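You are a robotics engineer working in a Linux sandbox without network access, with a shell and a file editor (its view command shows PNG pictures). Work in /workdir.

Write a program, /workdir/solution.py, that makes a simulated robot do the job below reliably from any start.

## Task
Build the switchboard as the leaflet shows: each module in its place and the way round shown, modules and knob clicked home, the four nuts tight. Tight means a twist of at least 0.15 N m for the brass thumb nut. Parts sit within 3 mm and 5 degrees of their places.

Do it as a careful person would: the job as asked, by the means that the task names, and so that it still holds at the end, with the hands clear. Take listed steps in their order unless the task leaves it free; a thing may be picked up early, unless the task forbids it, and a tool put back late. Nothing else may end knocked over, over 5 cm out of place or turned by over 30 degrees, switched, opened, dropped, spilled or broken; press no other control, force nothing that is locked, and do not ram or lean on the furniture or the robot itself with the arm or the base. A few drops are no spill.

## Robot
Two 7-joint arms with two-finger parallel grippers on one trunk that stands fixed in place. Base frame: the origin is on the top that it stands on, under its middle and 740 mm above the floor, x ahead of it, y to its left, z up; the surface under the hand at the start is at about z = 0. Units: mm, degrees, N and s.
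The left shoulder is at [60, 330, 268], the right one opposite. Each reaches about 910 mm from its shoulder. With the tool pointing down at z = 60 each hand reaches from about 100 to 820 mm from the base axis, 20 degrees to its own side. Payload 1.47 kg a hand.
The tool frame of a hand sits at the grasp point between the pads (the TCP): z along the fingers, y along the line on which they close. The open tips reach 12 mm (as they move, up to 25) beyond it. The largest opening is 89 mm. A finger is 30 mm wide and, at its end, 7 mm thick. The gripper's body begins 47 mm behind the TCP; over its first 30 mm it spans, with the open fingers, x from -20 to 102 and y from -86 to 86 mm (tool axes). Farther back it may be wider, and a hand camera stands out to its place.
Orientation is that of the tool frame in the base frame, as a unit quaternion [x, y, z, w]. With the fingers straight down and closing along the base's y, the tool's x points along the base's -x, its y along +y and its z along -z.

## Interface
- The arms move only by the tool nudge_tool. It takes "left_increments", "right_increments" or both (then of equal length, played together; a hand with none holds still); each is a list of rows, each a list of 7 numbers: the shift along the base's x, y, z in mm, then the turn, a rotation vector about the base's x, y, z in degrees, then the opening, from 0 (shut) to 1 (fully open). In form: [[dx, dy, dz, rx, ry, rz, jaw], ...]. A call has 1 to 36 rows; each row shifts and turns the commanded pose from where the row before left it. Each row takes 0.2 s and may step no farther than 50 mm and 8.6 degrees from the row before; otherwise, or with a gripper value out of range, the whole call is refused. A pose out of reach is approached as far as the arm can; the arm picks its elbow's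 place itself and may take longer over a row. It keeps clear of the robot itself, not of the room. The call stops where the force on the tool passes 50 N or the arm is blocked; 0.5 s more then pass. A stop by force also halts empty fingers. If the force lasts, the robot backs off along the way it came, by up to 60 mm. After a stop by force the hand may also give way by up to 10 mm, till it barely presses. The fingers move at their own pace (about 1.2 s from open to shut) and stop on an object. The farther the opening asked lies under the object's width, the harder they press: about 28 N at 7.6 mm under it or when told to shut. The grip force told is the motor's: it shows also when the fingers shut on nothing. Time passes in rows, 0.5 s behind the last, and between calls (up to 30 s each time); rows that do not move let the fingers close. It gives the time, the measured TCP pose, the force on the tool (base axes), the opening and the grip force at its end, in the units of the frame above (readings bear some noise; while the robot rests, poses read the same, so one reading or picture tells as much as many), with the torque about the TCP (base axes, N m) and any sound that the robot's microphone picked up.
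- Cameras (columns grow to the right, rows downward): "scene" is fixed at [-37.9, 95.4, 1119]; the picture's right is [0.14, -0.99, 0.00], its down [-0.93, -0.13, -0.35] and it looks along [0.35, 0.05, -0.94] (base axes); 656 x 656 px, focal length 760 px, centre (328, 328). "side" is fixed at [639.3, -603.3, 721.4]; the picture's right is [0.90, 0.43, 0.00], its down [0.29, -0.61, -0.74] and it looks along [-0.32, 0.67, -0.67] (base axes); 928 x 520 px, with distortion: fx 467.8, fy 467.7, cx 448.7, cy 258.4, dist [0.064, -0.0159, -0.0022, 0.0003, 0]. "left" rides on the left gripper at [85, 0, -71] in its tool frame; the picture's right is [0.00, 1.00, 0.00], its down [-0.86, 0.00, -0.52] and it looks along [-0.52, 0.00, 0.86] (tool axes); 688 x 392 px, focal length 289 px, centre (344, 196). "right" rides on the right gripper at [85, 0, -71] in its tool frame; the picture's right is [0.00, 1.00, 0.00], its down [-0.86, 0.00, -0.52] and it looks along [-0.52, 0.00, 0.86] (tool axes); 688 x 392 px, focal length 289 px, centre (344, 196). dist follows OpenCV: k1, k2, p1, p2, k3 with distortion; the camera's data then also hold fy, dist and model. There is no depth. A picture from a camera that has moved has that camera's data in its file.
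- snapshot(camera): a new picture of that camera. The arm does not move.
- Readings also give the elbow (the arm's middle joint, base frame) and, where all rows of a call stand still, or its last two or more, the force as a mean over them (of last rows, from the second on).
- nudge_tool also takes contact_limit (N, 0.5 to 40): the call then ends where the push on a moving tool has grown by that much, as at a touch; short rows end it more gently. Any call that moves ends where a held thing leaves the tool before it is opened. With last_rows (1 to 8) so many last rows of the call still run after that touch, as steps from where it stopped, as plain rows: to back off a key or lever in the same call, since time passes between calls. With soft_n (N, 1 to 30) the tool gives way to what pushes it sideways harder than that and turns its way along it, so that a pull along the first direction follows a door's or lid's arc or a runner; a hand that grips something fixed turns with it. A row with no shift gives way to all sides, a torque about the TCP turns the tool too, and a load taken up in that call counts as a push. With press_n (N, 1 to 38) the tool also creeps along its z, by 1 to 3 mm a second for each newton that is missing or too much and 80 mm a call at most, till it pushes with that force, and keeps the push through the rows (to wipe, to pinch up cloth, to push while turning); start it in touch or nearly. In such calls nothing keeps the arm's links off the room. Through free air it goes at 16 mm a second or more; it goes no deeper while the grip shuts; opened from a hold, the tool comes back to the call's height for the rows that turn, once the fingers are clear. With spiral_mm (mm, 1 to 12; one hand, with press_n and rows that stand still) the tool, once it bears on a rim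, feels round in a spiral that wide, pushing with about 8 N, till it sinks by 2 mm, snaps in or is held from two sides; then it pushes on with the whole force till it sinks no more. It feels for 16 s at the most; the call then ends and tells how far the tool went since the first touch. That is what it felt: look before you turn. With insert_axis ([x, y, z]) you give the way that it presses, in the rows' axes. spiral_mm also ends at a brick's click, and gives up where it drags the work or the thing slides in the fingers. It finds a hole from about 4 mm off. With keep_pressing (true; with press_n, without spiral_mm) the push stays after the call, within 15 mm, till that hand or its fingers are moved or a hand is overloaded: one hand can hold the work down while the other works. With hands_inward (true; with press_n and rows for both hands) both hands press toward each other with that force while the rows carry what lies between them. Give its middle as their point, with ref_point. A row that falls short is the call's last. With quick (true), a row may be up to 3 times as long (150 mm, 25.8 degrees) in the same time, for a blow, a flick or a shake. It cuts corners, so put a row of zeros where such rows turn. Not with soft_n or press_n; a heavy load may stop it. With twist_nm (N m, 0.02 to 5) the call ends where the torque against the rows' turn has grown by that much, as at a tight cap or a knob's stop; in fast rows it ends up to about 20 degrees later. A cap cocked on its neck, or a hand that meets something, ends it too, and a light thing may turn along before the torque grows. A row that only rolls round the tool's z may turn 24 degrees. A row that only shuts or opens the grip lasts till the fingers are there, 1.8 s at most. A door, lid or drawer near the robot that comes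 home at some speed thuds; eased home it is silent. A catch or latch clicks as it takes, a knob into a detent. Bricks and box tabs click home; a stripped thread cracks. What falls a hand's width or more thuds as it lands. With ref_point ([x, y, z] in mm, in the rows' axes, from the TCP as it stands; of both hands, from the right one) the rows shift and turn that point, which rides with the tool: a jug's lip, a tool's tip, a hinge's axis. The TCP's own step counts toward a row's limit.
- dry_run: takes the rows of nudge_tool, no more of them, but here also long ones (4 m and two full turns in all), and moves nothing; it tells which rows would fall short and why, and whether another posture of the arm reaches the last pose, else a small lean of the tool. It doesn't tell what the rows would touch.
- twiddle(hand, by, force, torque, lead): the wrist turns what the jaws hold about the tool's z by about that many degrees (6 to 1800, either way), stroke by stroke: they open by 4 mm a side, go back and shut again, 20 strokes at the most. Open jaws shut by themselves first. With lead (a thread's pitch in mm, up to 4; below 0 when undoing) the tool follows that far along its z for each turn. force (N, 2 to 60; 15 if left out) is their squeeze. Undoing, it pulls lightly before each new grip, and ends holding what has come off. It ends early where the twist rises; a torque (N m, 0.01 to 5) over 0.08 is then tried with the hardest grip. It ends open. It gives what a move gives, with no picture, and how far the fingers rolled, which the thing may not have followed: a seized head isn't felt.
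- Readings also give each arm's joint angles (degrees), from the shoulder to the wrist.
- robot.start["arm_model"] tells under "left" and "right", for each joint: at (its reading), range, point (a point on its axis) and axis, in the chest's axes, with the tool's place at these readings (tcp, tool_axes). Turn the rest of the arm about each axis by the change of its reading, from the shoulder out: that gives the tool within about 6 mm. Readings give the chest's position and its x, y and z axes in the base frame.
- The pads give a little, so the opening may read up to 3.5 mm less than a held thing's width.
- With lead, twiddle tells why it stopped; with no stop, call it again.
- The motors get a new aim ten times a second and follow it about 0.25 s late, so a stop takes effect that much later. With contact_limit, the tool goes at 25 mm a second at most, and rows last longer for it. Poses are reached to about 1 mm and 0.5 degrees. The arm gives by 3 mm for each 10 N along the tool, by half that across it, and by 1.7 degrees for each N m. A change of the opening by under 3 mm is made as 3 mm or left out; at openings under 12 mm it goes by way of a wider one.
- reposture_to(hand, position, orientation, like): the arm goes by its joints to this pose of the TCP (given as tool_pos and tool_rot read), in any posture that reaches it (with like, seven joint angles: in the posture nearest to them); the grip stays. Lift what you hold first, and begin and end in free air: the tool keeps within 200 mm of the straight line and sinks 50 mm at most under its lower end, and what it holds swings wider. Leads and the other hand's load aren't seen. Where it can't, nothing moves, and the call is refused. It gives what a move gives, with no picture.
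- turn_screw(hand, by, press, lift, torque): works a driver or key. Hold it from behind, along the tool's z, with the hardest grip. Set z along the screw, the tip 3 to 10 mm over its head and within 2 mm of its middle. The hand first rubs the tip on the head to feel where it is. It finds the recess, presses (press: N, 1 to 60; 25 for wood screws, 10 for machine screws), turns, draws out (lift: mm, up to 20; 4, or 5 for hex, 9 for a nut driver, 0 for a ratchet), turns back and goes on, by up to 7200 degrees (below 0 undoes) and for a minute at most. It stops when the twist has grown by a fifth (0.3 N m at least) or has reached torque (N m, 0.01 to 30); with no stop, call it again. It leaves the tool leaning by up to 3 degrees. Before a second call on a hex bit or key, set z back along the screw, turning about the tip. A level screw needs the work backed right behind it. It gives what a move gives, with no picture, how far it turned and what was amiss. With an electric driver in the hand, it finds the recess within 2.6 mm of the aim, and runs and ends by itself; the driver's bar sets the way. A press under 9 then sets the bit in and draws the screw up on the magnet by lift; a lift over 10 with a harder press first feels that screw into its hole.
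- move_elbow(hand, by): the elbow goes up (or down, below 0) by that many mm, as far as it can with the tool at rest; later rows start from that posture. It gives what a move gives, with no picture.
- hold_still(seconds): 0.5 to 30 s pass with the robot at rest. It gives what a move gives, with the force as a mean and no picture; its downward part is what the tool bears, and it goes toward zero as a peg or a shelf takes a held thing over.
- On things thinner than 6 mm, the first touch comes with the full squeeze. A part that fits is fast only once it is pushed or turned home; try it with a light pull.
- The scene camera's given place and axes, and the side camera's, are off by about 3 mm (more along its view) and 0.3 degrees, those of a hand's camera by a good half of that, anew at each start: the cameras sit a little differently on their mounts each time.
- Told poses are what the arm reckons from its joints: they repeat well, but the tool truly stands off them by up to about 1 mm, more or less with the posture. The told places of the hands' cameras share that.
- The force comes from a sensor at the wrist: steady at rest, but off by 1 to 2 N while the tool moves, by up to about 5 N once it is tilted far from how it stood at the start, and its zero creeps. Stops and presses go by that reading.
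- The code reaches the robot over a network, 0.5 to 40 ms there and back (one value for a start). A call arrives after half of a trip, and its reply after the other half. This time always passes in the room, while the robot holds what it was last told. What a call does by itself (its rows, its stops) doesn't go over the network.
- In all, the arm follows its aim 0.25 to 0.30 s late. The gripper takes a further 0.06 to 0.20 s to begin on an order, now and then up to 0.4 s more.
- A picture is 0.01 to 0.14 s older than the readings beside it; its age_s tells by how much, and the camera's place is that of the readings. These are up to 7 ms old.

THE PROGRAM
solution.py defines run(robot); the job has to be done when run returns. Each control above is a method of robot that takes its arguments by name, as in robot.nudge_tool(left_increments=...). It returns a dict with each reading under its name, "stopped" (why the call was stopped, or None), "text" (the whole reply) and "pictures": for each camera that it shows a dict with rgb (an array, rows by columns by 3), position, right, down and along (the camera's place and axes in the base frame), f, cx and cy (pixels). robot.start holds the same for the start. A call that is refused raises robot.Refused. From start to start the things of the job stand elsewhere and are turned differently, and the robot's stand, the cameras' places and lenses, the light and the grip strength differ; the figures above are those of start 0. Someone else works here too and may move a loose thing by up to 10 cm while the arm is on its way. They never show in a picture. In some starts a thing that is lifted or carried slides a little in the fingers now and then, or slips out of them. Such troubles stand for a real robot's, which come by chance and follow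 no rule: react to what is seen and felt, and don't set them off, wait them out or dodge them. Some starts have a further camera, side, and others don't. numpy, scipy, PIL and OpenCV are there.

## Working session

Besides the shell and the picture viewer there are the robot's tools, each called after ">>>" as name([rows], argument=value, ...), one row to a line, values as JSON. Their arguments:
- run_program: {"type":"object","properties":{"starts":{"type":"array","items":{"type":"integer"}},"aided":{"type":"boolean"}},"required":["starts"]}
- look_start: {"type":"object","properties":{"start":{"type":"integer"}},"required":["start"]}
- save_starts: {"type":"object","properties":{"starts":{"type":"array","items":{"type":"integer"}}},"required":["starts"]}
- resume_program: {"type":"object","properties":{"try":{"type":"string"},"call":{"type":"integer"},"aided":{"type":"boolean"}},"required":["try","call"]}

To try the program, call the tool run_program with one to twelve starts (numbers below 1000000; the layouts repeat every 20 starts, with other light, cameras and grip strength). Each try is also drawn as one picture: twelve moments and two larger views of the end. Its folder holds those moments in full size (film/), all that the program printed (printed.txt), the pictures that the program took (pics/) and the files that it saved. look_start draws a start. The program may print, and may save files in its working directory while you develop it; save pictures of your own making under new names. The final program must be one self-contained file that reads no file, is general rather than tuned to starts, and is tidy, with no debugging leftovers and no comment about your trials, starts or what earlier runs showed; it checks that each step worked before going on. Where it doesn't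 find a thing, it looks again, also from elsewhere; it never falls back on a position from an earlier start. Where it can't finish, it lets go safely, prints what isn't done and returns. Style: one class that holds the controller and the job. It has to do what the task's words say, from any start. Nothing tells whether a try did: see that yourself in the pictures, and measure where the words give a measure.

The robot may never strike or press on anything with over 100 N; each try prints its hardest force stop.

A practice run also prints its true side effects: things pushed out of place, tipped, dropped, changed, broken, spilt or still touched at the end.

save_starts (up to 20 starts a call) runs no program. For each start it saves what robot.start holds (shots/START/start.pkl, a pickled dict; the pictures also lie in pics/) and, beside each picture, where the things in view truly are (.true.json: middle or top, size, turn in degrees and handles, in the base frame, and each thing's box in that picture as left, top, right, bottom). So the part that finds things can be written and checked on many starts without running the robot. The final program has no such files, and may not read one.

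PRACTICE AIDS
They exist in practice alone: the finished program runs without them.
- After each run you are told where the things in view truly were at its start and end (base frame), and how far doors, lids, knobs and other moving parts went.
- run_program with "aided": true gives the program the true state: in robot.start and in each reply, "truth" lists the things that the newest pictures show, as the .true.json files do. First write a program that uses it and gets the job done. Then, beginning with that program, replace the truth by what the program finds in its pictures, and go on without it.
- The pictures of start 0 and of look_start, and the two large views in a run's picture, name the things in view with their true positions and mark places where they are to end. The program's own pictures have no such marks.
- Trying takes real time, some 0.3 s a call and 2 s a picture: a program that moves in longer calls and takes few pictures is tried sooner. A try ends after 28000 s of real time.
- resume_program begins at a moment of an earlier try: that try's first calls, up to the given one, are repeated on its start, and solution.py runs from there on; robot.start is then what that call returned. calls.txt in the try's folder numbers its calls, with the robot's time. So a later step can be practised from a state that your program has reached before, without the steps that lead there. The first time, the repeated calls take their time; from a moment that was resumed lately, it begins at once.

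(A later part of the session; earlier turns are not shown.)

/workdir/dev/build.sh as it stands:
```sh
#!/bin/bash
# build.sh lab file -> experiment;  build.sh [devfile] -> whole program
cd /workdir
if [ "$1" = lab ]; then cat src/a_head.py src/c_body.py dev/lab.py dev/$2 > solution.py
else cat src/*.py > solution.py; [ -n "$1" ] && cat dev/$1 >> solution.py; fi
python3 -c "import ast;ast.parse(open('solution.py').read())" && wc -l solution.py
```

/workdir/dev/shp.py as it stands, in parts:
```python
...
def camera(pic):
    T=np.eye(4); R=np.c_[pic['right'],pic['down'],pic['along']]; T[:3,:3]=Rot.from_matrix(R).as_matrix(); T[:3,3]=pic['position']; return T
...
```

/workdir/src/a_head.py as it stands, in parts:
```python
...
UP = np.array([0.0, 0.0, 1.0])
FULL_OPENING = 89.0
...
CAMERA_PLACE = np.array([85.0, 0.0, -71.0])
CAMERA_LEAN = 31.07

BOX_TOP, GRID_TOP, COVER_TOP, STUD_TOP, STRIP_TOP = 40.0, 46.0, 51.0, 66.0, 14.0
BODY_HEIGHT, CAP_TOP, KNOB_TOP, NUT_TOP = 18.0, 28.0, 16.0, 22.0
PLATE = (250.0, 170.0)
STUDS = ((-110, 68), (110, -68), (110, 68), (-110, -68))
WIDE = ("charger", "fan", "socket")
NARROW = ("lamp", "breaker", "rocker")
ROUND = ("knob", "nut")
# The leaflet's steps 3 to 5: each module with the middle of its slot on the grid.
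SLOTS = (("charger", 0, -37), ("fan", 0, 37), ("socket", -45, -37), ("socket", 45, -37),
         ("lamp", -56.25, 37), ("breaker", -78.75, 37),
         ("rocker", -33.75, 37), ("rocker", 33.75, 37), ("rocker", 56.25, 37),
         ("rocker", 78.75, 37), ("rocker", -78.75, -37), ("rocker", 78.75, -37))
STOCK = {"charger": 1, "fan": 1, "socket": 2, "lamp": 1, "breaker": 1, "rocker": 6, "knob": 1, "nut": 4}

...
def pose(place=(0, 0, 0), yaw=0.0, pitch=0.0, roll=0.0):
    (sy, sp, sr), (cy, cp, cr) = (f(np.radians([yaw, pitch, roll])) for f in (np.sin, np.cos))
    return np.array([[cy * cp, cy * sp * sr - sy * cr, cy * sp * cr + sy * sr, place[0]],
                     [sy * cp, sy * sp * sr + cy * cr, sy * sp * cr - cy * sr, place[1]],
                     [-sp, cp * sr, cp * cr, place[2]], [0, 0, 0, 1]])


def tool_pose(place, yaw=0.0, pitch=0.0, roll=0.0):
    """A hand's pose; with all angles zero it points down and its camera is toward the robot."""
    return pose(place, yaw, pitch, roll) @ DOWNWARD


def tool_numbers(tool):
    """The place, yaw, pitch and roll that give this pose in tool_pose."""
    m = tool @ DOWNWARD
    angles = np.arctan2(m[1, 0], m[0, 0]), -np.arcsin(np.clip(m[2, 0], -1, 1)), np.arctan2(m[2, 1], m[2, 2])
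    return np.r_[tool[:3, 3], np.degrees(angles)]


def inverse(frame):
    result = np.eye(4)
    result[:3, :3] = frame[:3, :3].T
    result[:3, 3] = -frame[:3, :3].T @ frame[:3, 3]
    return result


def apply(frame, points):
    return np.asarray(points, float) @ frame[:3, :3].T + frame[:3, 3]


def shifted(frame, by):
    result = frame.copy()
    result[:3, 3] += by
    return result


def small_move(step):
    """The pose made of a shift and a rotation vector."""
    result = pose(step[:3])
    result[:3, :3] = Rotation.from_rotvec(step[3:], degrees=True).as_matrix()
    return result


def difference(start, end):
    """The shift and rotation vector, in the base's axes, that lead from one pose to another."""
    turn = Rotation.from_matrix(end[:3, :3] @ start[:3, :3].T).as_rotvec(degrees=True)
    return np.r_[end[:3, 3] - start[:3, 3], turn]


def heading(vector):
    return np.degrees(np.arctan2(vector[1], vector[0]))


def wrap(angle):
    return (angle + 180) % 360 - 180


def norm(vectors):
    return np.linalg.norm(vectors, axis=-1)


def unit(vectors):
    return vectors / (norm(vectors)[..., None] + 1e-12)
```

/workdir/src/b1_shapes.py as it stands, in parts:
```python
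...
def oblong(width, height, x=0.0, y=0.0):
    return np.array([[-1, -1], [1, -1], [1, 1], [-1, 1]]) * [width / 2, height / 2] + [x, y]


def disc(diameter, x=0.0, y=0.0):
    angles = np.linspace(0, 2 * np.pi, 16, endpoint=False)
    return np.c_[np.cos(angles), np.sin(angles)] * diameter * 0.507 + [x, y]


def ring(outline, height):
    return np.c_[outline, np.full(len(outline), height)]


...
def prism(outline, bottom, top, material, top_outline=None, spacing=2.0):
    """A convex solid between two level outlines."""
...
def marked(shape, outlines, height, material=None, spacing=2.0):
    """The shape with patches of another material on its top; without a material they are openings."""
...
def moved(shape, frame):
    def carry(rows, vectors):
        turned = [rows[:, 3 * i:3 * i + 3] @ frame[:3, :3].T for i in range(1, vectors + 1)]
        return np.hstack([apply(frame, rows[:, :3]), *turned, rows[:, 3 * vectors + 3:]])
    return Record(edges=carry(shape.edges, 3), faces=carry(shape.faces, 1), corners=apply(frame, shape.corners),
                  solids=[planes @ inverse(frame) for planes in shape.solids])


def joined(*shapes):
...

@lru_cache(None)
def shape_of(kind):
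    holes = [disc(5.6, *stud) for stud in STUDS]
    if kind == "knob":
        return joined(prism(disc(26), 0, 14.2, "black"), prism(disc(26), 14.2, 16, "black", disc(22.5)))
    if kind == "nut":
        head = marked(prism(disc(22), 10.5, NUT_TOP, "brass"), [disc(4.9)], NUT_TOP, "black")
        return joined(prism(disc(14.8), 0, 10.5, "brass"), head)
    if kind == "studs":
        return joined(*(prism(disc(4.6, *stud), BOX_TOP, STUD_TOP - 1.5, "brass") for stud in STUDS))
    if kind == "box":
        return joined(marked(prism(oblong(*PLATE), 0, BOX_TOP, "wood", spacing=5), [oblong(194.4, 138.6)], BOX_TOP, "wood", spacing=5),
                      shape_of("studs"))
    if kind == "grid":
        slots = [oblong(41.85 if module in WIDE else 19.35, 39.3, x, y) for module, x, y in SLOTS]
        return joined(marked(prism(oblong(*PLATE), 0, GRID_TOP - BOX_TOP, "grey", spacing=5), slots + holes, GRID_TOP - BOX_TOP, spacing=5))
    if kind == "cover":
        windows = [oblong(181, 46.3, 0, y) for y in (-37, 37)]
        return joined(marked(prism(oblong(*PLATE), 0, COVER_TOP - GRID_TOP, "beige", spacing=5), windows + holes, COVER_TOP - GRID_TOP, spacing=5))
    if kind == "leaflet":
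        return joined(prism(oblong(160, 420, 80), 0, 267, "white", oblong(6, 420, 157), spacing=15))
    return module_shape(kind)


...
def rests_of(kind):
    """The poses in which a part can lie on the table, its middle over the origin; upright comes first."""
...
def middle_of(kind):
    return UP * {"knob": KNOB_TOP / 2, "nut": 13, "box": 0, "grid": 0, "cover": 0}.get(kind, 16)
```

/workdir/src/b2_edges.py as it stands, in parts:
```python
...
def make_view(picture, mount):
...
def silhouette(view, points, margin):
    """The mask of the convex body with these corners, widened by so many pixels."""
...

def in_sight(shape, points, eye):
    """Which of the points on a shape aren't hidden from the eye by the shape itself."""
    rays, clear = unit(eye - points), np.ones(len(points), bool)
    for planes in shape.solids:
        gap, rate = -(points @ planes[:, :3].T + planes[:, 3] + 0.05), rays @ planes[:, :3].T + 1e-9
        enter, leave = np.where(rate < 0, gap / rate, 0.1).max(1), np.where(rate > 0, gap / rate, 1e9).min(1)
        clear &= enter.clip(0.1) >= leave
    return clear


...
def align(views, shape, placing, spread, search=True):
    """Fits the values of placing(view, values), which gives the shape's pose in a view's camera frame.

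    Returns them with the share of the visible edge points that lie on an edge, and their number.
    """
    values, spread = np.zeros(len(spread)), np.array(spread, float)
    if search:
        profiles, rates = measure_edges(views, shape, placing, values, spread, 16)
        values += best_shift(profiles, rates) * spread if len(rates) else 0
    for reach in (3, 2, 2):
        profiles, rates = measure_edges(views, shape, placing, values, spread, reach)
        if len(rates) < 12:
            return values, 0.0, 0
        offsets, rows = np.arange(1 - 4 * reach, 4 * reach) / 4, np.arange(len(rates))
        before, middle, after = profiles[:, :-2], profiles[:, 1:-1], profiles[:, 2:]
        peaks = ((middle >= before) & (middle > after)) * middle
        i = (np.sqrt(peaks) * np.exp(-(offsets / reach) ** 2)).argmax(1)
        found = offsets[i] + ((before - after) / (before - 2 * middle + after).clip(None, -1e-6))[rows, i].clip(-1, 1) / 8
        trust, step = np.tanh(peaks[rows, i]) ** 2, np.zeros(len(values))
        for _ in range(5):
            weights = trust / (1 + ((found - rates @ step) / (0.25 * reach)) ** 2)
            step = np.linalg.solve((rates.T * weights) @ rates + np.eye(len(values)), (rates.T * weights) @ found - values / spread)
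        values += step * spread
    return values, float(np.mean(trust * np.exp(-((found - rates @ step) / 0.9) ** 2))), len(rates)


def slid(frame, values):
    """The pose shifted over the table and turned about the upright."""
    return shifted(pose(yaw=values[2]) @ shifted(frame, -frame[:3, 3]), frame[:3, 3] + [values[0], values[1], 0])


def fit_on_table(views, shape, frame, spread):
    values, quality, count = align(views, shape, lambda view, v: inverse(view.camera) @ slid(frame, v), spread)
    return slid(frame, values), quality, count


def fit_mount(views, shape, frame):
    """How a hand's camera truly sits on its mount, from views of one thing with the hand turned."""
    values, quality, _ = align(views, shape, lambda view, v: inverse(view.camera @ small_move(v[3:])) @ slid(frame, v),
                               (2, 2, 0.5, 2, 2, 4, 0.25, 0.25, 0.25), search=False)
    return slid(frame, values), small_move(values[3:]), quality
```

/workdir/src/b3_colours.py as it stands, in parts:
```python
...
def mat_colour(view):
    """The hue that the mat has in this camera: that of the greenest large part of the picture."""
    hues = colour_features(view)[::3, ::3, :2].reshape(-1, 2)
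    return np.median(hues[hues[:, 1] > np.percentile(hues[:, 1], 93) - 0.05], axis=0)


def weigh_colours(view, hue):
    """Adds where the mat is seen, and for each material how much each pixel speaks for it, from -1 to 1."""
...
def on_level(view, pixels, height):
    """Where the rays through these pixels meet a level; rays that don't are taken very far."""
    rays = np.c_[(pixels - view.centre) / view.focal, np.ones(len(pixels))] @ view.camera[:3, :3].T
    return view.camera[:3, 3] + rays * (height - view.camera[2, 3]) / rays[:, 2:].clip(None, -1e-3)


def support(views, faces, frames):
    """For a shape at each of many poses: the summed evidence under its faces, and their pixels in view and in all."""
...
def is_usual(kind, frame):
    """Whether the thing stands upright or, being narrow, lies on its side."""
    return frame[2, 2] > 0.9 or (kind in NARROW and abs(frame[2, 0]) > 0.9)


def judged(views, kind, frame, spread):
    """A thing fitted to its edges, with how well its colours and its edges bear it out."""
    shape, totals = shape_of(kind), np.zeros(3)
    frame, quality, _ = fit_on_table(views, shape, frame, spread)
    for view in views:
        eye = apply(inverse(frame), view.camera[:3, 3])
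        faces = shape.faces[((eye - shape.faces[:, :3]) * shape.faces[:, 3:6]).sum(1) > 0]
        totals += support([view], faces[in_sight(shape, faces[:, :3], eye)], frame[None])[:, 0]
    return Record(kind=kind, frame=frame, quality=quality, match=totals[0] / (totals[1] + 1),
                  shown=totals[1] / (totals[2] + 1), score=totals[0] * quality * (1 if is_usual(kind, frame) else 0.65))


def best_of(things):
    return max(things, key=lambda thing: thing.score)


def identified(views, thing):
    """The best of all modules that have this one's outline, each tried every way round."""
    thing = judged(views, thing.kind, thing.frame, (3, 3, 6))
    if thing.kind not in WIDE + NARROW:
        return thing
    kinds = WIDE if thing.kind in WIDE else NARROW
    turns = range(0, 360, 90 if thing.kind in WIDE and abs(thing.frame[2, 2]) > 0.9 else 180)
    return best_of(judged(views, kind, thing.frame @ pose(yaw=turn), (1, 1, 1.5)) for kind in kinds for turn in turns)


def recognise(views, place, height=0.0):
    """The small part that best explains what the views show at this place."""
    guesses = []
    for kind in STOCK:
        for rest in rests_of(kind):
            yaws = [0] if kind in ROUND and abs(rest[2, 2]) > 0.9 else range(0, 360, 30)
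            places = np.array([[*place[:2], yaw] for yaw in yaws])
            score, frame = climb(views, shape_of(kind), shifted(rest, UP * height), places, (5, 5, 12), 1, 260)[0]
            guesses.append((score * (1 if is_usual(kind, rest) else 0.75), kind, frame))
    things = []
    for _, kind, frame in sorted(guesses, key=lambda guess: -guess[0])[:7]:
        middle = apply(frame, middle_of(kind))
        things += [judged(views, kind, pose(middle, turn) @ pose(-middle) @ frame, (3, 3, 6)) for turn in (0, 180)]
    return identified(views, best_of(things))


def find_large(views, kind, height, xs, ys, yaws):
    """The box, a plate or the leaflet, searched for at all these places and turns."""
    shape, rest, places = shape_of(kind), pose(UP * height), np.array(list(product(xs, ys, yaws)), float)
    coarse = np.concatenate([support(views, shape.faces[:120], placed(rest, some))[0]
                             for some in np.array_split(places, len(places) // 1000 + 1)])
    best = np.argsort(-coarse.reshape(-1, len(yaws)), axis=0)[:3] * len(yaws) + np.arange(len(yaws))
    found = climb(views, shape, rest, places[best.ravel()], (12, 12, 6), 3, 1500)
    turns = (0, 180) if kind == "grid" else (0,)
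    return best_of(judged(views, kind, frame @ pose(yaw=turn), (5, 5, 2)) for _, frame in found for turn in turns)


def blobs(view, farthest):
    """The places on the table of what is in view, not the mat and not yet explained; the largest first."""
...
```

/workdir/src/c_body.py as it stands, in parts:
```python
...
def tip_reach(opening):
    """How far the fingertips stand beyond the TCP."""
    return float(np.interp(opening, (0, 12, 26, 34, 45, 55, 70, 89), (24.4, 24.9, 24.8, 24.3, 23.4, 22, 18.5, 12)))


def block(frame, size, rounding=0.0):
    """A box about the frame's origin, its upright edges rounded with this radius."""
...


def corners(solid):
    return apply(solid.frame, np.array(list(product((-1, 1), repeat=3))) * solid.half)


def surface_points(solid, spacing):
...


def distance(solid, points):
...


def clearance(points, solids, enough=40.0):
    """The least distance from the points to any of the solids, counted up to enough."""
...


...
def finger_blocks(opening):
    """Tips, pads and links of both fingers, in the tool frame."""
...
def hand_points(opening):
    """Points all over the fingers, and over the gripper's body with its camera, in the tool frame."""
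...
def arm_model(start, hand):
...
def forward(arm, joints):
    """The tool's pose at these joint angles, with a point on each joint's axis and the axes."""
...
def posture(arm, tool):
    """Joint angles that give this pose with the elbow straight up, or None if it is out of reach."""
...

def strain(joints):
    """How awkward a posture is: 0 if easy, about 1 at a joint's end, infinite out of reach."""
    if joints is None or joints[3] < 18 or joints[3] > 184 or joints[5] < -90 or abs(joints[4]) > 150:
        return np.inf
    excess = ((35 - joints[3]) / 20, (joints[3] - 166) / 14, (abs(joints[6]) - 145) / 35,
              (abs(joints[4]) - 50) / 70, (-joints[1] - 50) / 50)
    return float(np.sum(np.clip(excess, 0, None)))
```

```bash
cd /workdir && python3 - <<'E'
p='src/a_head.py'; s=open(p).read()
s=s.replace('''STOCK = {''','''# The leaflet's steps 2 to 8: each part with its place on the box.
STEPS = (("grid", 0, 0, BOX_TOP), *((*slot, GRID_TOP - BODY_HEIGHT) for slot in SLOTS),
         ("knob", 0, 37, GRID_TOP - BODY_HEIGHT + CAP_TOP), ("cover", 0, 0, GRID_TOP),
         *(("nut", *stud, COVER_TOP) for stud in STUDS))
STOCK = {''')
s=s.replace('''ROUND = ("knob", "nut")
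''','''ROUND = ("knob", "nut")
PLATES = ("grid", "cover")
''')
s=s.replace('''CAMERA_LEAN = 31.07
''','''CAMERA_LEAN = 31.07
HOVER = 80.0
LINK_RADIUS = 62.0
''')
s=s.replace('''def small_move(step):''','''def turned(frame, angle, about):
    """The pose turned about the upright through a point."""
    return pose(about, angle) @ shifted(frame, -np.asarray(about))


def small_move(step):''')
open(p,'w').write(s)

p='src/b1_shapes.py'; s=open(p).read()
a=s.index('@lru_cache(None)\ndef shape_of'); b=s.index('    if kind == "leaflet":')
s=s[:a]+'''def openings_of(kind):
    if kind == "grid":
        return [oblong(41.85 if module in WIDE else 19.35, 39.3, x, y) for module, x, y in SLOTS]
    return [oblong(181, 46.3, 0, y) for y in (-37, 37)] if kind == "cover" else []


@lru_cache(None)
def shape_of(kind):
    """The shape of a kind of thing; a number stands for the box with that many of the steps done."""
    if isinstance(kind, int):
        box = marked(prism(oblong(*PLATE), 0, BOX_TOP, "wood", spacing=5), [oblong(194.4, 138.6)], BOX_TOP, "wood", 5)
        studs = [prism(disc(4.6, *stud), BOX_TOP, STUD_TOP - 1.5, "brass") for stud in STUDS]
        return joined(box, *studs, *(moved(shape_of(part), pose(place)) for part, *place in STEPS[:kind]))
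    if kind == "knob":
        return joined(prism(disc(26), 0, 14.2, "black"), prism(disc(26), 14.2, 16, "black", disc(22.5)))
    if kind == "nut":
        head = marked(prism(disc(22), 10.5, NUT_TOP, "brass"), [disc(4.9)], NUT_TOP, "black")
        return joined(prism(disc(14.8), 0, 10.5, "brass"), head)
    if kind in PLATES:
        thickness, material = (GRID_TOP - BOX_TOP, "grey") if kind == "grid" else (COVER_TOP - GRID_TOP, "beige")
        holes = openings_of(kind) + [disc(5.6, *stud) for stud in STUDS]
        return joined(marked(prism(oblong(*PLATE), 0, thickness, material, spacing=5), holes, thickness, spacing=5))
'''+s[b:]
s=s.replace('''    return UP * {"knob": KNOB_TOP / 2, "nut": 13, "box": 0, "grid": 0, "cover": 0}.get(kind, 16)
''','''    return UP * (16 if kind in WIDE + NARROW else {"knob": KNOB_TOP / 2, "nut": 13}.get(kind, 0))


def like_turns(kind):
    """The turns about its own z that leave a thing as it was."""
    return range(0, 360, 30) if kind in ROUND else (0, 180) if kind in (0, "cover", "charger", "fan", "lamp") else (0,)
''')
open(p,'w').write(s)

p='src/b2_edges.py'; s=open(p).read()
s=s.replace('''def in_sight(''','''def covered(view, kind, frame, margin):
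    """The mask of what a thing hides; a plate's openings stay free."""
    mask = silhouette(view, apply(frame, shape_of(kind).corners), margin)
    for outline in openings_of(kind):
        below, above = (silhouette(view, apply(frame, ring(outline, height)), 0) for height in (0, 6))
        mask &= cv2.erode(np.uint8(below & above), np.ones((2 * margin + 1,) * 2, np.uint8)) == 0
    return mask


def in_sight(''')
s=s.replace('''    return shifted(pose(yaw=values[2]) @ shifted(frame, -frame[:3, 3]), frame[:3, 3] + [values[0], values[1], 0])''','''    return shifted(turned(frame, values[2], frame[:3, 3]), [values[0], values[1], 0])''')
s=s.replace('''def fit_mount(''','''def fit_in_hand(view, shape, tool, grip, slack):
    """A held thing's pose in the tool frame: between the pads it can slide and swing by about slack."""
    def slipped(values):
        return pose(UP * 18) @ small_move(values) @ shifted(grip, UP * -18)

    values, quality, _ = align([view], shape, lambda view, v: inverse(view.camera) @ tool @ slipped(v),
                               (slack, 0.8, slack, 0.6, 1.5 * slack, 0.6))
    return slipped(values), quality


def fit_mount(''')
open(p,'w').write(s)

p='src/b3_colours.py'; s=open(p).read()
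a=s.index('def judged('); b=s.index('def best_of(')
s=s[:a]+'''def appraised(views, kind, frame, quality):
    """A thing at this pose, with how well its colours bear it out and how much of it is shown."""
    shape, totals = shape_of(kind), np.zeros(3)
    for view in views:
        eye = apply(inverse(frame), view.camera[:3, 3])
        faces = shape.faces[((eye - shape.faces[:, :3]) * shape.faces[:, 3:6]).sum(1) > 0]
        totals += support([view], faces[in_sight(shape, faces[:, :3], eye)], frame[None])[:, 0]
    return Record(kind=kind, frame=frame, quality=quality, match=totals[0] / (totals[1] + 1),
                  shown=totals[1] / (totals[2] + 1), score=totals[0] * quality * (1 if is_usual(kind, frame) else 0.65),
                  seen_from=min(norm(view.camera[:3, 3] - frame[:3, 3]) for view in views))


def judged(views, kind, frame, spread):
    return appraised(views, kind, *fit_on_table(views, shape_of(kind), frame, spread))


def is_sound(thing):
    return thing.match > 0.4 and thing.quality > (0.33 if thing.kind in STOCK else 0.25)


'''+s[b:]
s=s.replace('''        middle = apply(frame, middle_of(kind))
        things += [judged(views, kind, pose(middle, turn) @ pose(-middle) @ frame, (3, 3, 6)) for turn in (0, 180)]''','''        things += [judged(views, kind, turned(frame, turn, apply(frame, middle_of(kind))), (3, 3, 6)) for turn in (0, 180)]''')
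s=s.replace('''    thing = judged(views, thing.kind, thing.frame, (3, 3, 6))
''','''    thing = judged(views, thing.kind, thing.frame, (3, 3, 6 if thing.kind in STOCK else 1.5))
''')
s=s.replace('''    turns = (0, 180) if kind == "grid" else (0,)
''','''    turns = (0,) if kind in (0, "cover", "leaflet") else (0, 180)
''')
open(p,'w').write(s)
p='src/b2_edges.py'; s=open(p).read()
s=s.replace('''    values, quality, count = align(views, shape, lambda view, v: inverse(view.camera) @ slid(frame, v), spread)
    return slid(frame, values), quality, count''','''    values, quality = align(views, shape, lambda view, v: inverse(view.camera) @ slid(frame, v), spread)
    return slid(frame, values), quality''')
s=s.replace("values, quality, _ = align","values, quality = align").replace("return values, 0.0, 0","return values, 0.0").replace(" ** 2))), len(rates)"," ** 2)))").replace("that lie on an edge, and their number.","that lie on an edge.")
open(p,'w').write(s)

p='src/c_body.py'; s=open(p).read()
s=s.replace('''def corners(solid):''','''def bounding_block(kind, frame):
    points = shape_of(kind).corners
    size = np.ptp(points, axis=0)
    return block(frame @ pose(points.min(0) + size / 2), size, size[0] / 2 if kind in ROUND else 0)


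def corners(solid):''')
a=s.index('def strain(')
s=s[:a]+'''def strain(arm, joints):
    """How awkward a posture is: 0 if easy, about 1 near a joint's end, infinite out of reach."""
    if joints is None or joints[3] < 18 or (joints < arm.limits[:, 0] + 2).any() or (joints > arm.limits[:, 1] - 2).any():
        return np.inf
    excess = ((45 - joints[3]) / 30, (joints[3] - 160) / 20, (abs(joints[6]) - 150) / 40,
              (abs(joints[4]) - 50) / 70, (-joints[1] - 50) / 50)
    return float(np.sum(np.clip(excess, 0, None)))


def links(arm, joints):
    """The corners of a line that runs through the arm's links, from the shoulder to the flange."""
    _, points, axes = forward(arm, joints)
    return np.array([points[1], points[3], points[4] + 230 * axes[4], points[4], points[6]])


def link_blocks(line):
    blocks = []
    for start, end in zip(line, line[1:]):
        along = end - start
        frame = pose((start + end) / 2, heading(along), np.degrees(np.arccos(unit(along)[2])))
        blocks.append(block(frame, np.add((0, 0, norm(along)), 2 * LINK_RADIUS), LINK_RADIUS))
    return blocks


# ---------------------------------------------------------------- grasps

@lru_cache(None)
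def grasps_of(kind):
    """The ways to hold a part, as tool poses in its frame. Only the upright ones serve for fitting it."""
    if kind in PLATES:
        width, places = (34.8, [(0, -3)]) if kind == "grid" else (27.6, [(-29, 0.5), (29, 0.5)])
        return [Record(tool=tool_pose((x, 0, z + tip_reach(width)), flip), width=width, opening=round(width) + 16,
                       cost=0.0, fits=True) for x, z in places for flip in (0, 180)]
    # Each hold is the fingers' lean from the part's z, and the x and z of the middle of their tips.
    holds = {"knob": ((0, 0, 5), (60, -4.2, 14.5), (90, -5, 8), (130, -8.5, 3), (180, 0, 11)),
             "nut": ((0, 0, 11), (60, -1, 15.5), (71, -4, 15), (130, -8.5, 9), (180, 0, 20))}.get(
        kind, ((0, 0, 21), (60, -2.9, 19), (83, -4.5, 22.5), (41, 0, 17), (23, 4.2, 16.3), (106, -3.8, 26.2),
               (130, -4, 14.5), (180, 0, 25)))
    grasps = []
    for (rank, (lean, x, z)), side in product(enumerate(holds), range(0, 360, 30 if kind in ROUND else 90)):
        across = kind not in ROUND and side % 180 > 0
        width = {"knob": 25.6, "nut": 21.6}.get(kind, 22 if across and kind in NARROW else 44.6)
        for flip in (0, 180) if lean % 180 else (0,):
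            tool = pose(yaw=side) @ pose((x, 0, z), pitch=lean) @ tool_pose(UP * tip_reach(width), flip)
            grasps.append(Record(tool=tool, width=width, opening=round(width) + 13, cost=0.06 * rank + 0.2 * across,
                                 fits=lean == 0 and not across))
    return grasps


def is_workable(tool):
    """Whether the fingers close about level and don't lean too far."""
    return abs(tool[2, 1]) < 0.1 and tool[2, 2] < -0.45 and tool[2, 0] > -0.68


def off_the_table(tool, width):
    """The pose raised as far as the fingertips need to stay off the table."""
    return shifted(tool, UP * max(0, 1.5 - apply(tool, hand_points(round(width))[0])[:, 2].min()))
'''
open(p,'w').write(s)
E
cat > src/e1_moves.py <<'E'


# ---------------------------------------------------------------- the controller

class Switchboard:
    """Drives both arms, one at a time, and builds the switchboard.

    A step that goes wrong raises RuntimeError; the hand is then freed and the step is begun anew.
    """

    def __init__(self, robot):
        self.robot, self.readings = robot, robot.start
        self.arms = {hand: arm_model(robot.start, hand) for hand in HANDS}
        self.table = np.array([[np.inf] * 2, [-np.inf] * 2])
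        for self.hand, self.arm in self.arms.items():
            picture = robot.start["pictures"][self.hand]
            self.arm.aim, self.arm.opening, self.arm.idle = self.tool(), FULL_OPENING, self.joints()
            self.arm.mount, self.arm.hue = np.eye(4), mat_colour(make_view(picture, np.eye(4)))
            self.measure_table(self.view(picture, []))
        self.board, self.leaflet, self.loose, self.stands = None, None, [], []
        self.held, self.lost_at, self.tare, self.snapped = None, None, np.zeros(3), False
        self.failures, self.faults = [], []

    # ------------------------------------------------------------ readings and plain moves

    def reading(self, name):
        return self.readings[f"{self.hand}_{name}"]

    def tool(self):
        frame = pose(self.reading("tool_pos"))
        frame[:3, :3] = Rotation.from_quat(self.reading("tool_rot")).as_matrix()
        return frame

    def joints(self):
        return np.array(self.reading("joint angles"))

    def force(self):
        return np.array(self.reading("contact_force")) - self.tare

    def command(self, control, **arguments):
        """Calls one of the robot's controls, and returns why it stopped early, if it did."""
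        self.readings = getattr(self.robot, control)(**arguments)
        self.snapped |= "snap" in str(self.readings.get("heard"))
        stopped = self.readings["stopped"] or ""
        if stopped:
            self.arm.aim = self.tool()
        if self.held and ("left the tool" in stopped or self.reading("width") < self.held.grasp.width / 2):
            kind, self.held, self.lost_at = self.held.kind, None, self.tool()[:3, 3]
            raise RuntimeError(f"the {kind} slipped out of the fingers")
        return stopped

    def rows(self, step, count, **options):
        row = [*(np.asarray(step) / count).tolist(), self.arm.opening / FULL_OPENING]
        return self.command("nudge_tool", **{f"{self.hand}_increments": [row] * count}, **options)

    def nudge(self, goal, stride=25, **options):
        """Moves the tool straight to a pose close by."""
        step, self.arm.aim = difference(self.arm.aim, goal), goal
        count = int(np.clip(np.ceil(max(norm(step[:3]) / stride, norm(step[3:]) / 7)), 1, 36))
        return self.rows(step, count, **options)

    def rise(self, by):
        return self.nudge(shifted(self.arm.aim, UP * by))

    def set_fingers(self, opening):
        self.arm.opening = opening
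        self.rows(np.zeros(6), 1)

    def let_go(self, opening):
        """Takes the load off the hand and opens it."""
        self.nudge(self.tool())
        self.held = None
        self.set_fingers(opening)

    # ------------------------------------------------------------ keeping clear

    def robot_blocks(self, hand):
        """The camera mast, both arms' feet, and the other arm where it stands idle."""
        other = self.arms[HANDS[hand == HANDS[0]]]
        line, tool = links(other, other.idle), forward(other, other.idle)[0]
        feet = [block(pose((*arm.points[0, :2], 165)), (126, 126, 330), 63) for arm in self.arms.values()]
        return [block(pose((8, 0, 68)), (132, 112, 136), 45), block(pose((-10, 10, 550)), (90, 90, 1100), 45), *feet,
                *link_blocks(line), block(tool @ pose((25, 0, -75)), (160, 172, 190), 50)]

    def obstacles(self, hand, without=()):
        """The robot, the walls behind the table and at its left end, and everything on it."""
        far, left = self.table[1]
        solids = self.robot_blocks(hand) + [block(pose((far + 100, 0, 400)), (200, 3000, 1600)),
                                            block(pose((300, left + 100, 400)), (3000, 200, 1600))]
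        if not self.board:
            return solids + [block(pose((400, 0, 0)), (800, 3000, 200))]
        solids.append(block(self.leaflet.frame @ pose(pitch=30) @ pose((60, 0, 155)), (124, 450, 316)))
        solids += [block(pose(stand[:3, 3] * [1, 1, 0], heading(stand[:, 0])), (*PLATE, 2 * STRIP_TOP)) for stand in self.stands]
        return solids + [bounding_block(thing.kind, thing.frame) for thing in [self.board, *self.loose]
                         if not any(thing is other for other in without)]

    def room(self, hand, joints, opening, obstacles, load=None):
        """By how much the fingers, the hand, the arm and a load are clearer than they have to be."""
        arm = self.arms[hand]
        tool, line = forward(arm, joints)[0], links(arm, joints)
        fingers, body = (apply(tool, points) for points in hand_points(round(opening)))
        along = np.vstack([np.linspace(start, end, 6) for start, end in zip(line, line[1:])])[3:]
        spare = [clearance(fingers, obstacles) - 2.5, clearance(body, obstacles) - 7, body[:, 2].min() - 10,
                 clearance(along, obstacles, LINK_RADIUS + 30) - LINK_RADIUS]
        return min(spare + ([] if load is None else [clearance(apply(tool, load), obstacles) - 4]))

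    def effort(self, hand, tool, opening, obstacles):
        """How awkward or cramped it is to come down to this pose; infinite where it can't be done."""
        arm = self.arms[hand]
        joints = posture(arm, tool)
        cost = strain(arm, joints)
        room = self.room(hand, joints, opening, obstacles) if cost < np.inf else -1
        if room < 0:
            return np.inf
        failed = sum(hand == other and norm(difference(tool, known)) < 25 for other, known in self.failures)
        return max(cost, strain(arm, posture(arm, shifted(tool, UP * HOVER)))) + max(0, 10 - room) / 20 + 0.7 * failed

    def aloft(self, tool, height):
        """The pose raised to at least this height, at an easy distance from the shoulder."""
        out = tool[:2, 3] - self.arm.points[0, :2]
        return shifted(tool, [*(unit(out) * np.clip(norm(out), 250, 600) - out), max(0, height - tool[2, 3])])

    def ways(self, goal):
        start = self.tool()
        yield [goal]
        for height in (150, 200, 260, 330):
            first, last = (shifted(tool, UP * max(0, height - tool[2, 3])) for tool in (start, goal))
            middle = self.aloft(tool_pose(np.minimum((start[:3, 3] + goal[:3, 3]) / 2, (400, np.inf, 0))), height)
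            middle = turned(middle, 180 + heading(middle[:2, 3] - self.arm.points[0, :2]), middle[:3, 3])
            yield from ([last, goal], [first, goal], [first, last, goal])
            yield [self.aloft(start, height), self.aloft(goal, height), goal]
            yield [self.aloft(start, height), middle, self.aloft(goal, height), goal]

    def is_clear(self, postures, obstacles):
        """Whether the arm and its load stay clear while the joints go from each posture to the next."""
        load = surface_points(bounding_block(self.held.kind, self.held.grip), 15) if self.held else None
        opening = self.held.grasp.width if self.held else self.arm.opening
        least = min(10, *(self.room(self.hand, postures[end], opening, obstacles, load) - 2 for end in (0, -1)))
        for start, end in zip(postures, postures[1:]):
            for joints in np.linspace(start, end, int(norm((end - start) * [1, 1, 1, 1, 0.5, 0.5, 0.3]) / 2.5) + 2):
                if forward(self.arm, joints)[0][2, 3] < 60 or self.room(self.hand, joints, opening, obstacles, load) < least:
                    return False
        return True

    def swing(self, joints):
        """Goes by the joints to a posture, in halves where the tool would stray far from the straight line."""
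        places = np.array([forward(self.arm, between)[0][:3, 3] for between in np.linspace(self.joints(), joints, 9)])
        stray = norm(places - np.linspace(places[0], places[-1], 9)).max()
        if stray > 150 or places[:, 2].min() < places[[0, -1], 2].min() - 35:
            self.swing((self.joints() + joints) / 2)
            return self.swing(joints)
        goal = forward(self.arm, joints)[0]
        stopped = self.command("reposture_to", hand=self.hand, position=goal[:3, 3].tolist(), like=joints.tolist(),
                               orientation=Rotation.from_matrix(goal[:3, :3]).as_quat().tolist())
        if stopped:
            raise RuntimeError(f"the {self.hand} arm was stopped on its way")
        self.arm.aim = goal

    def travel(self, goal):
        """Takes the hand through free air to a pose, by the first way that is clear."""
        if norm(difference(self.arm.aim, goal)) < 20:
            self.nudge(goal)
            return
        obstacles = self.obstacles(self.hand)
        for stops in self.ways(goal):
            postures = [self.joints()] + [posture(self.arm, stop) for stop in stops]
            if all(strain(self.arm, joints) < np.inf for joints in postures[1:]) and self.is_clear(postures, obstacles):
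                try:
                    for joints in postures[1:]:
                        if np.abs(joints - self.joints()).max() > 1:
                            self.swing(joints)
                    return
                except self.robot.Refused:
                    continue
        raise RuntimeError(f"the {self.hand} hand found no clear way")

    def park(self):
        """Takes the hand up and out to its own side."""
        base, (right, left) = self.arm.points[0], self.table[:, 1]
        y = max(base[1], left - 200) if self.hand == "left" else min(base[1], right + 200)
        out = np.array([np.sqrt(max(330 ** 2 - (y - base[1]) ** 2, 150 ** 2)), y - base[1]])
        self.travel(tool_pose((*(base[:2] + out), 300), 180 + heading(out)))
        self.arm.idle = self.joints()

    def use(self, hand):
        if hand != self.hand:
            self.park()
            self.hand, self.arm = hand, self.arms[hand]
E
cat > src/e2_looks.py <<'E'

    # ------------------------------------------------------------ looking

    def view(self, picture, solids):
        """A picture of the hand at work made ready for use, without its fingers and these solids."""
        view = make_view(picture, self.arm.mount)
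        fingers = [apply(self.tool(), corners(finger)) for finger in finger_blocks(round(self.reading("width")))]
        for points in fingers + [corners(solid) for solid in solids]:
            view.usable[silhouette(view, points, 3)] = 0
        weigh_colours(view, self.arm.hue)
        view.hand = self.hand
        return view

    def snapshot(self):
        return self.view(self.robot.snapshot(camera=self.hand)["pictures"][self.hand], self.robot_blocks(self.hand))

    def measure_table(self, view):
        places = on_level(view, np.argwhere(view.mat)[::7, ::-1], 0)[:, :2]
        low, high = np.percentile(places, (0.05, 99.95), axis=0)
        self.table = np.array([np.minimum(self.table[0], low), np.maximum(self.table[1], high)])

    def close_off(self, view):
        """Leaves out of the search what lies beyond the table or behind the leaflet."""
        outline = oblong(self.table[1, 0], np.ptp(self.table[:, 1]), self.table[1, 0] / 2, self.table[:, 1].mean())
        view.open &= silhouette(view, ring(outline, 0), 0)
        view.open[covered(view, "leaflet", self.leaflet.frame, 12)] = 0

    def lookouts(self):
        """Places for the cameras from which they see all of the table, each with its hand."""
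        right, left = self.table[:, 1]
        for hand, outer, inner in (("left", left - 220, 60), ("right", right + 220, -60)):
            inner += (left + right) / 2
            yield from ((hand, (x, y, 300)) for x, y in ((480, outer), (300, outer), (300, inner), (480, inner)))

    def lookout_pose(self, place, yaw=180):
        """The tool's pose in which its camera looks straight down from a place."""
        tool = tool_pose((0, 0, 0), yaw, CAMERA_LEAN)
        return shifted(tool, place - apply(tool, CAMERA_PLACE))

    def survey(self):
        """Finds everything on the table, and how the cameras sit on their mounts."""
        views = []
        for hand, place in self.lookouts():
            self.use(hand)
            self.travel(self.lookout_pose(place))
            views.append(self.snapshot())
        across = np.arange(self.table[0, 1] + 80, self.table[1, 1] - 80, 30)
        self.leaflet = find_large(views, "leaflet", 0, range(450, 680, 25), across, [0])
        for view in views:
            self.close_off(view)
        self.board, *self.loose = (find_large(views, kind, STRIP_TOP * (kind in PLATES), range(100, 600, 30), across, range(0, 180, 20))
                                   for kind in (0, *PLATES))
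        self.stands = [plate.frame for plate in self.loose]
        for hand in reversed(HANDS):
            self.calibrate(hand)
        for view in views:
            view.camera = view.camera @ self.arms[view.hand].mount
            self.find_parts(view)

    def calibrate(self, hand):
        """Looks at a plate from three turns of the wrist alone, and fits the camera's mount to that."""
        self.use(hand)
        base, obstacles, options = self.arm.points[0], self.obstacles(hand), []
        for plate, out in product(self.loose, (0, 50, 100)):
            place = plate.frame[:3, 3] + out * unit((plate.frame[:3, 3] - base) * [1, 1, 0]) + UP * 156
            tools = [tool_pose(place, heading(place - base) + 180 + turn) for turn in (-110, 0, 110)]
            cost = sum(self.effort(hand, tool, FULL_OPENING, obstacles) for tool in tools) + out / 300 + norm(place - base) / 2000
            options.append((cost, plate, tools))
        for _, plate, tools in sorted(options, key=lambda option: option[0])[:3]:
            views = []
            for tool in tools:
                self.travel(tool)
                views.append(self.snapshot())
            frame, mount, quality = fit_mount(views, shape_of(plate.kind), self.refound(views, plate).frame)
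            if quality > 0.45:
                plate.frame, self.arm.mount = frame, mount
                return

    def refound(self, views, thing):
        """A known thing fitted anew; a large one that isn't where it was is sought round about."""
        found = identified(views, thing)
        if thing.kind not in STOCK and not is_sound(found):
            xs, ys = thing.frame[:2, 3, None] + np.arange(-120, 121, 30)
            found = best_of([found, find_large(views, thing.kind, thing.frame[2, 3], xs, ys, range(0, 180, 20))])
        return found

    def find_parts(self, view):
        """Brings the list of small parts up to date with what a view shows."""
        for thing in [self.board] + [plate for plate in self.loose if plate.kind in PLATES]:
            view.open[silhouette(view, apply(thing.frame, shape_of(thing.kind).corners), 5)] = 0
        for stand in self.stands:
            view.open[silhouette(view, apply(stand, np.vstack([ring(oblong(*PLATE), z) for z in (-STRIP_TOP, 0)])), 5)] = 0
        for thing in sorted(self.loose, key=lambda thing: norm(thing.frame[:3, 3] - view.camera[:3, 3])):
            if thing.kind in PLATES:
                continue
            now = appraised([view], thing.kind, thing.frame, thing.quality)
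            if now.shown > 0.6 and now.seen_from < 450 and (now.match < 0.4 or now.seen_from < max(230, 0.8 * thing.seen_from)):
                now = self.refound([view], thing)
                if is_sound(now):
                    vars(thing).update(vars(now))
                elif now.match < 0.4:
                    self.loose = [other for other in self.loose if other is not thing]
                    continue
            view.open[covered(view, thing.kind, thing.frame, 5)] = 0
        tried = []
        while places := [place for place in blobs(view, 450) if all(norm(place - other) > 20 for other in tried)]:
            tried.append(places[0])
            thing = recognise([view], places[0])
            if is_sound(thing) and thing.shown > 0.7:
                self.loose = [other for other in self.loose if norm(centre(other) - centre(thing)) > 20] + [thing]
                view.open[covered(view, thing.kind, thing.frame, 5)] = 0

    def check_grip(self, view):
        """Measures how the held thing sits in the fingers, and takes it out of the view."""
        held, tool = self.held, self.tool()
        for slack in (2.5, 7, 14):
            grip, quality = fit_in_hand(view, shape_of(held.kind), tool, held.grip, slack)
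            if is_sound(appraised([view], held.kind, tool @ grip, quality)):
                break
        else:
            raise RuntimeError(f"the {held.kind} doesn't sit in the fingers as it should")
        held.grip = grip
        hidden = covered(view, held.kind, tool @ grip, 3)
        view.usable[hidden] = view.open[hidden] = 0

    def look(self):
        """Takes a picture and brings all that it shows up to date. Returns the large things that it bore out."""
        view, confirmed = self.snapshot(), []
        if self.held:
            self.check_grip(view)
        self.close_off(view)
        for thing in [self.board] + [plate for plate in self.loose if plate.kind in PLATES]:
            now = appraised([view], thing.kind, thing.frame, thing.quality)
            if now.shown > 0.15 and now.seen_from < 330:
                now = self.refound([view], thing)
                if is_sound(now):
                    now.frame = nearest_like(thing.kind, now.frame, thing.frame)
                    vars(thing).update(vars(now))
                    confirmed.append(thing.kind)
        self.find_parts(view)
        return confirmed

    def look_from(self, place):
        """Looks down from a place with the hand that gets there best; says whether one did."""
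        options = []
        for hand, yaw in product(HANDS, range(0, 360, 45)):
            tool = self.lookout_pose(place, yaw)
            cost = self.effort(hand, tool, FULL_OPENING, self.obstacles(hand)) + 0.3 * (hand != self.hand)
            options.append((cost + abs(wrap(yaw - 180)) / 600, hand, tool))
        cost, hand, tool = min(options, key=lambda option: option[0])
        if cost < np.inf:
            self.use(hand)
            self.travel(tool)
            self.look()
        return cost < np.inf

    def seek(self, kind):
        """The loose parts of a kind; if none is known, they are looked for."""
        def known():
            return [thing for thing in self.loose if thing.kind == kind]

        places = [] if self.lost_at is None else [(*self.lost_at[:2], 280)]
        places += [place for _, place in self.lookouts()]
        places += [np.add(centre(thing), (-60, 0, 200)) for thing in self.loose if thing.seen_from > 230]
        for place in places:
            if known():
                break
            self.look_from(np.array(place))
        self.lost_at = None
        if not known():
            raise RuntimeError(f"no {kind} was found")
        return known()
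E
cat > src/e3_job.py <<'E'

    # ------------------------------------------------------------ planning

    def free_spots(self, part):
        """Places where a part can be set down, the nearest to its way to the board first."""
        spots = np.array(list(product(range(180, 660, 20), np.arange(*self.table[:, 1], 20)[4:-3], [12])))
        spots = np.vstack([centre(part), spots])
        room = np.min([distance(solid, spots) for solid in self.obstacles(self.hand, [part])[:-1] + [bounding_block(
            thing.kind, thing.frame) for thing in self.loose[-1:] if thing is not part]], axis=0)
        detour = norm(spots - centre(part)) + norm(spots - centre(self.board))
        costs, chosen = (detour - detour.min()) / 1200 + (80 - room).clip(0) / 150, []
        for i in np.argsort(costs):
            if room[i] > 42 and all(norm(spots[i] - spot) > 55 for _, spot in chosen):
                chosen.append((costs[i], spots[i]))
        return chosen[:24]

    def plan(self, part, goals, most_moves):
        """The easiest first move toward one of the goals, of the fewest moves that get the part there."""
        obstacles = {(hand, last): self.obstacles(hand, [part, self.board] if last else [part])
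                     for hand in HANDS for last in (False, True)}
        known, spots = {}, self.free_spots(part) if most_moves > 1 else []

        def effort(hand, frame, grasp, last=False, slack=0.5):
            tool = frame @ grasp.tool
            if not is_workable(tool):
                return np.inf
            key = (hand, last, grasp.opening, slack, *np.round(tool[:3] * [50, 50, 50, 1]).ravel())
            if key not in known:
                raised = off_the_table(tool, grasp.width)
                known[key] = (np.inf if raised[2, 3] - tool[2, 3] > slack else
                              self.effort(hand, raised, grasp.opening, obstacles[hand, last]))
                if last and part.kind == "nut" and known[key] < np.inf:
                    known[key] += 150 / (self.free_roll(hand, tool, obstacles[hand, last]) + 1e-9) - 1
            return known[key]

        def route(frame, moves):
            picks = [(effort(hand, frame, grasp) + grasp.cost + 0.1 * (hand != self.hand), hand, grasp)
                     for hand in HANDS for grasp in grasps_of(part.kind) if grasp.fits or moves > 1]
            picks, best = sorted((pick for pick in picks if pick[0] < np.inf), key=lambda pick: pick[0]), Record(cost=np.inf)
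            rests = rests_of(part.kind)[:1 if moves == 2 else 2] if moves > 1 else []
            targets = [(0, goal) for goal in goals] if moves == 1 else (
                (extra, pose((*spot[:2], 0), yaw) @ rest) for extra, spot in spots for rest in rests for yaw in range(0, 360, 30))
            for extra, target in targets if picks else ():
                if best.cost < picks[0][0] + extra + 0.25 * (moves - 1):
                    break
                for cost, hand, grasp in picks:
                    if cost + extra < best.cost:
                        cost += extra + effort(hand, target, grasp, moves == 1, 0.5 if target[2, 2] > 0.9 else 12)
                        cost += route(target, moves - 1).cost if moves > 1 and cost < best.cost else 0
                        if cost < best.cost:
                            best = Record(cost=cost, part=part, hand=hand, grasp=grasp, target=target, last=moves == 1)
            return best

        for moves in range(1, most_moves + 1):
            move = route(part.frame, moves)
            if move.cost < np.inf:
                move.cost += moves
                break
        return move

    def free_roll(self, hand, tool, obstacles):
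        """How far the hand can roll clockwise from this pose, up to one stroke."""
        arm, joints = self.arms[hand], posture(self.arms[hand], tool)
        for angle in range(15, 151, 15):
            rolled = joints + np.eye(7)[6] * arm.sense * angle
            if strain(arm, rolled) == np.inf or self.room(hand, rolled, 35, obstacles) < 0:
                return angle - 15
        return 150

    def next_move(self, kind, seat):
        turns = (0, 180) if kind == "grid" else like_turns(kind)
        goals = [self.board.frame @ seat @ pose(yaw=turn) for turn in turns]
        parts = sorted(self.seek(kind), key=lambda part: (part.frame[2, 2] < 0.9, norm(centre(part) - goals[0][:3, 3])))
        for most_moves in (1,) if kind in PLATES else (1, 2, 4):
            best = Record(cost=np.inf)
            for part in parts:
                best = min(best, self.plan(part, goals, most_moves), key=lambda move: move.cost)
                if best.cost < most_moves + 0.8:
                    break
            if best.cost < np.inf:
                return best
        raise RuntimeError(f"there is no way to take the {kind} to its place")

    # ------------------------------------------------------------ taking, carrying and setting down

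    def pick(self, move):
        """Looks at the part from above, and takes it if it still lies as the move has it."""
        part, grasp, kind, planned = move.part, move.grasp, move.part.kind, move.part.frame
        self.use(move.hand)
        self.failures.append((self.hand, planned @ grasp.tool))
        if self.arm.opening != grasp.opening:
            self.set_fingers(grasp.opening)
        self.travel(shifted(planned @ grasp.tool, UP * HOVER))
        part.seen_from = np.inf
        self.look()
        frame = nearest_like(kind, part.frame, planned)
        if part.seen_from == np.inf:
            raise RuntimeError(f"the {kind} wasn't seen where it lay")
        if part.kind != kind or norm(difference(planned, frame)) > 10:
            self.failures.pop()
            raise RuntimeError(f"the {kind} lies otherwise than it seemed")
        tool = off_the_table(frame @ grasp.tool, grasp.width)
        if self.effort(self.hand, tool, grasp.opening - 3, self.obstacles(self.hand, [part])) == np.inf:
            raise RuntimeError(f"there is no room to take the {kind}")
        self.nudge(shifted(tool, UP * 40))
        if self.nudge(tool, stride=5, contact_limit=6):
            raise RuntimeError(f"the fingers met something at the {kind}")
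        self.set_fingers(0)
        if abs(self.reading("width") - grasp.width) > 2.5:
            self.set_fingers(grasp.opening)
            raise RuntimeError(f"the fingers didn't close on the {kind}")
        self.held = Record(kind=kind, grasp=grasp, grip=inverse(tool) @ frame, origin=frame)
        self.loose = [thing for thing in self.loose if thing is not part]
        self.rise(HOVER)
        self.failures.pop()

    def carry_over(self, place, on_board):
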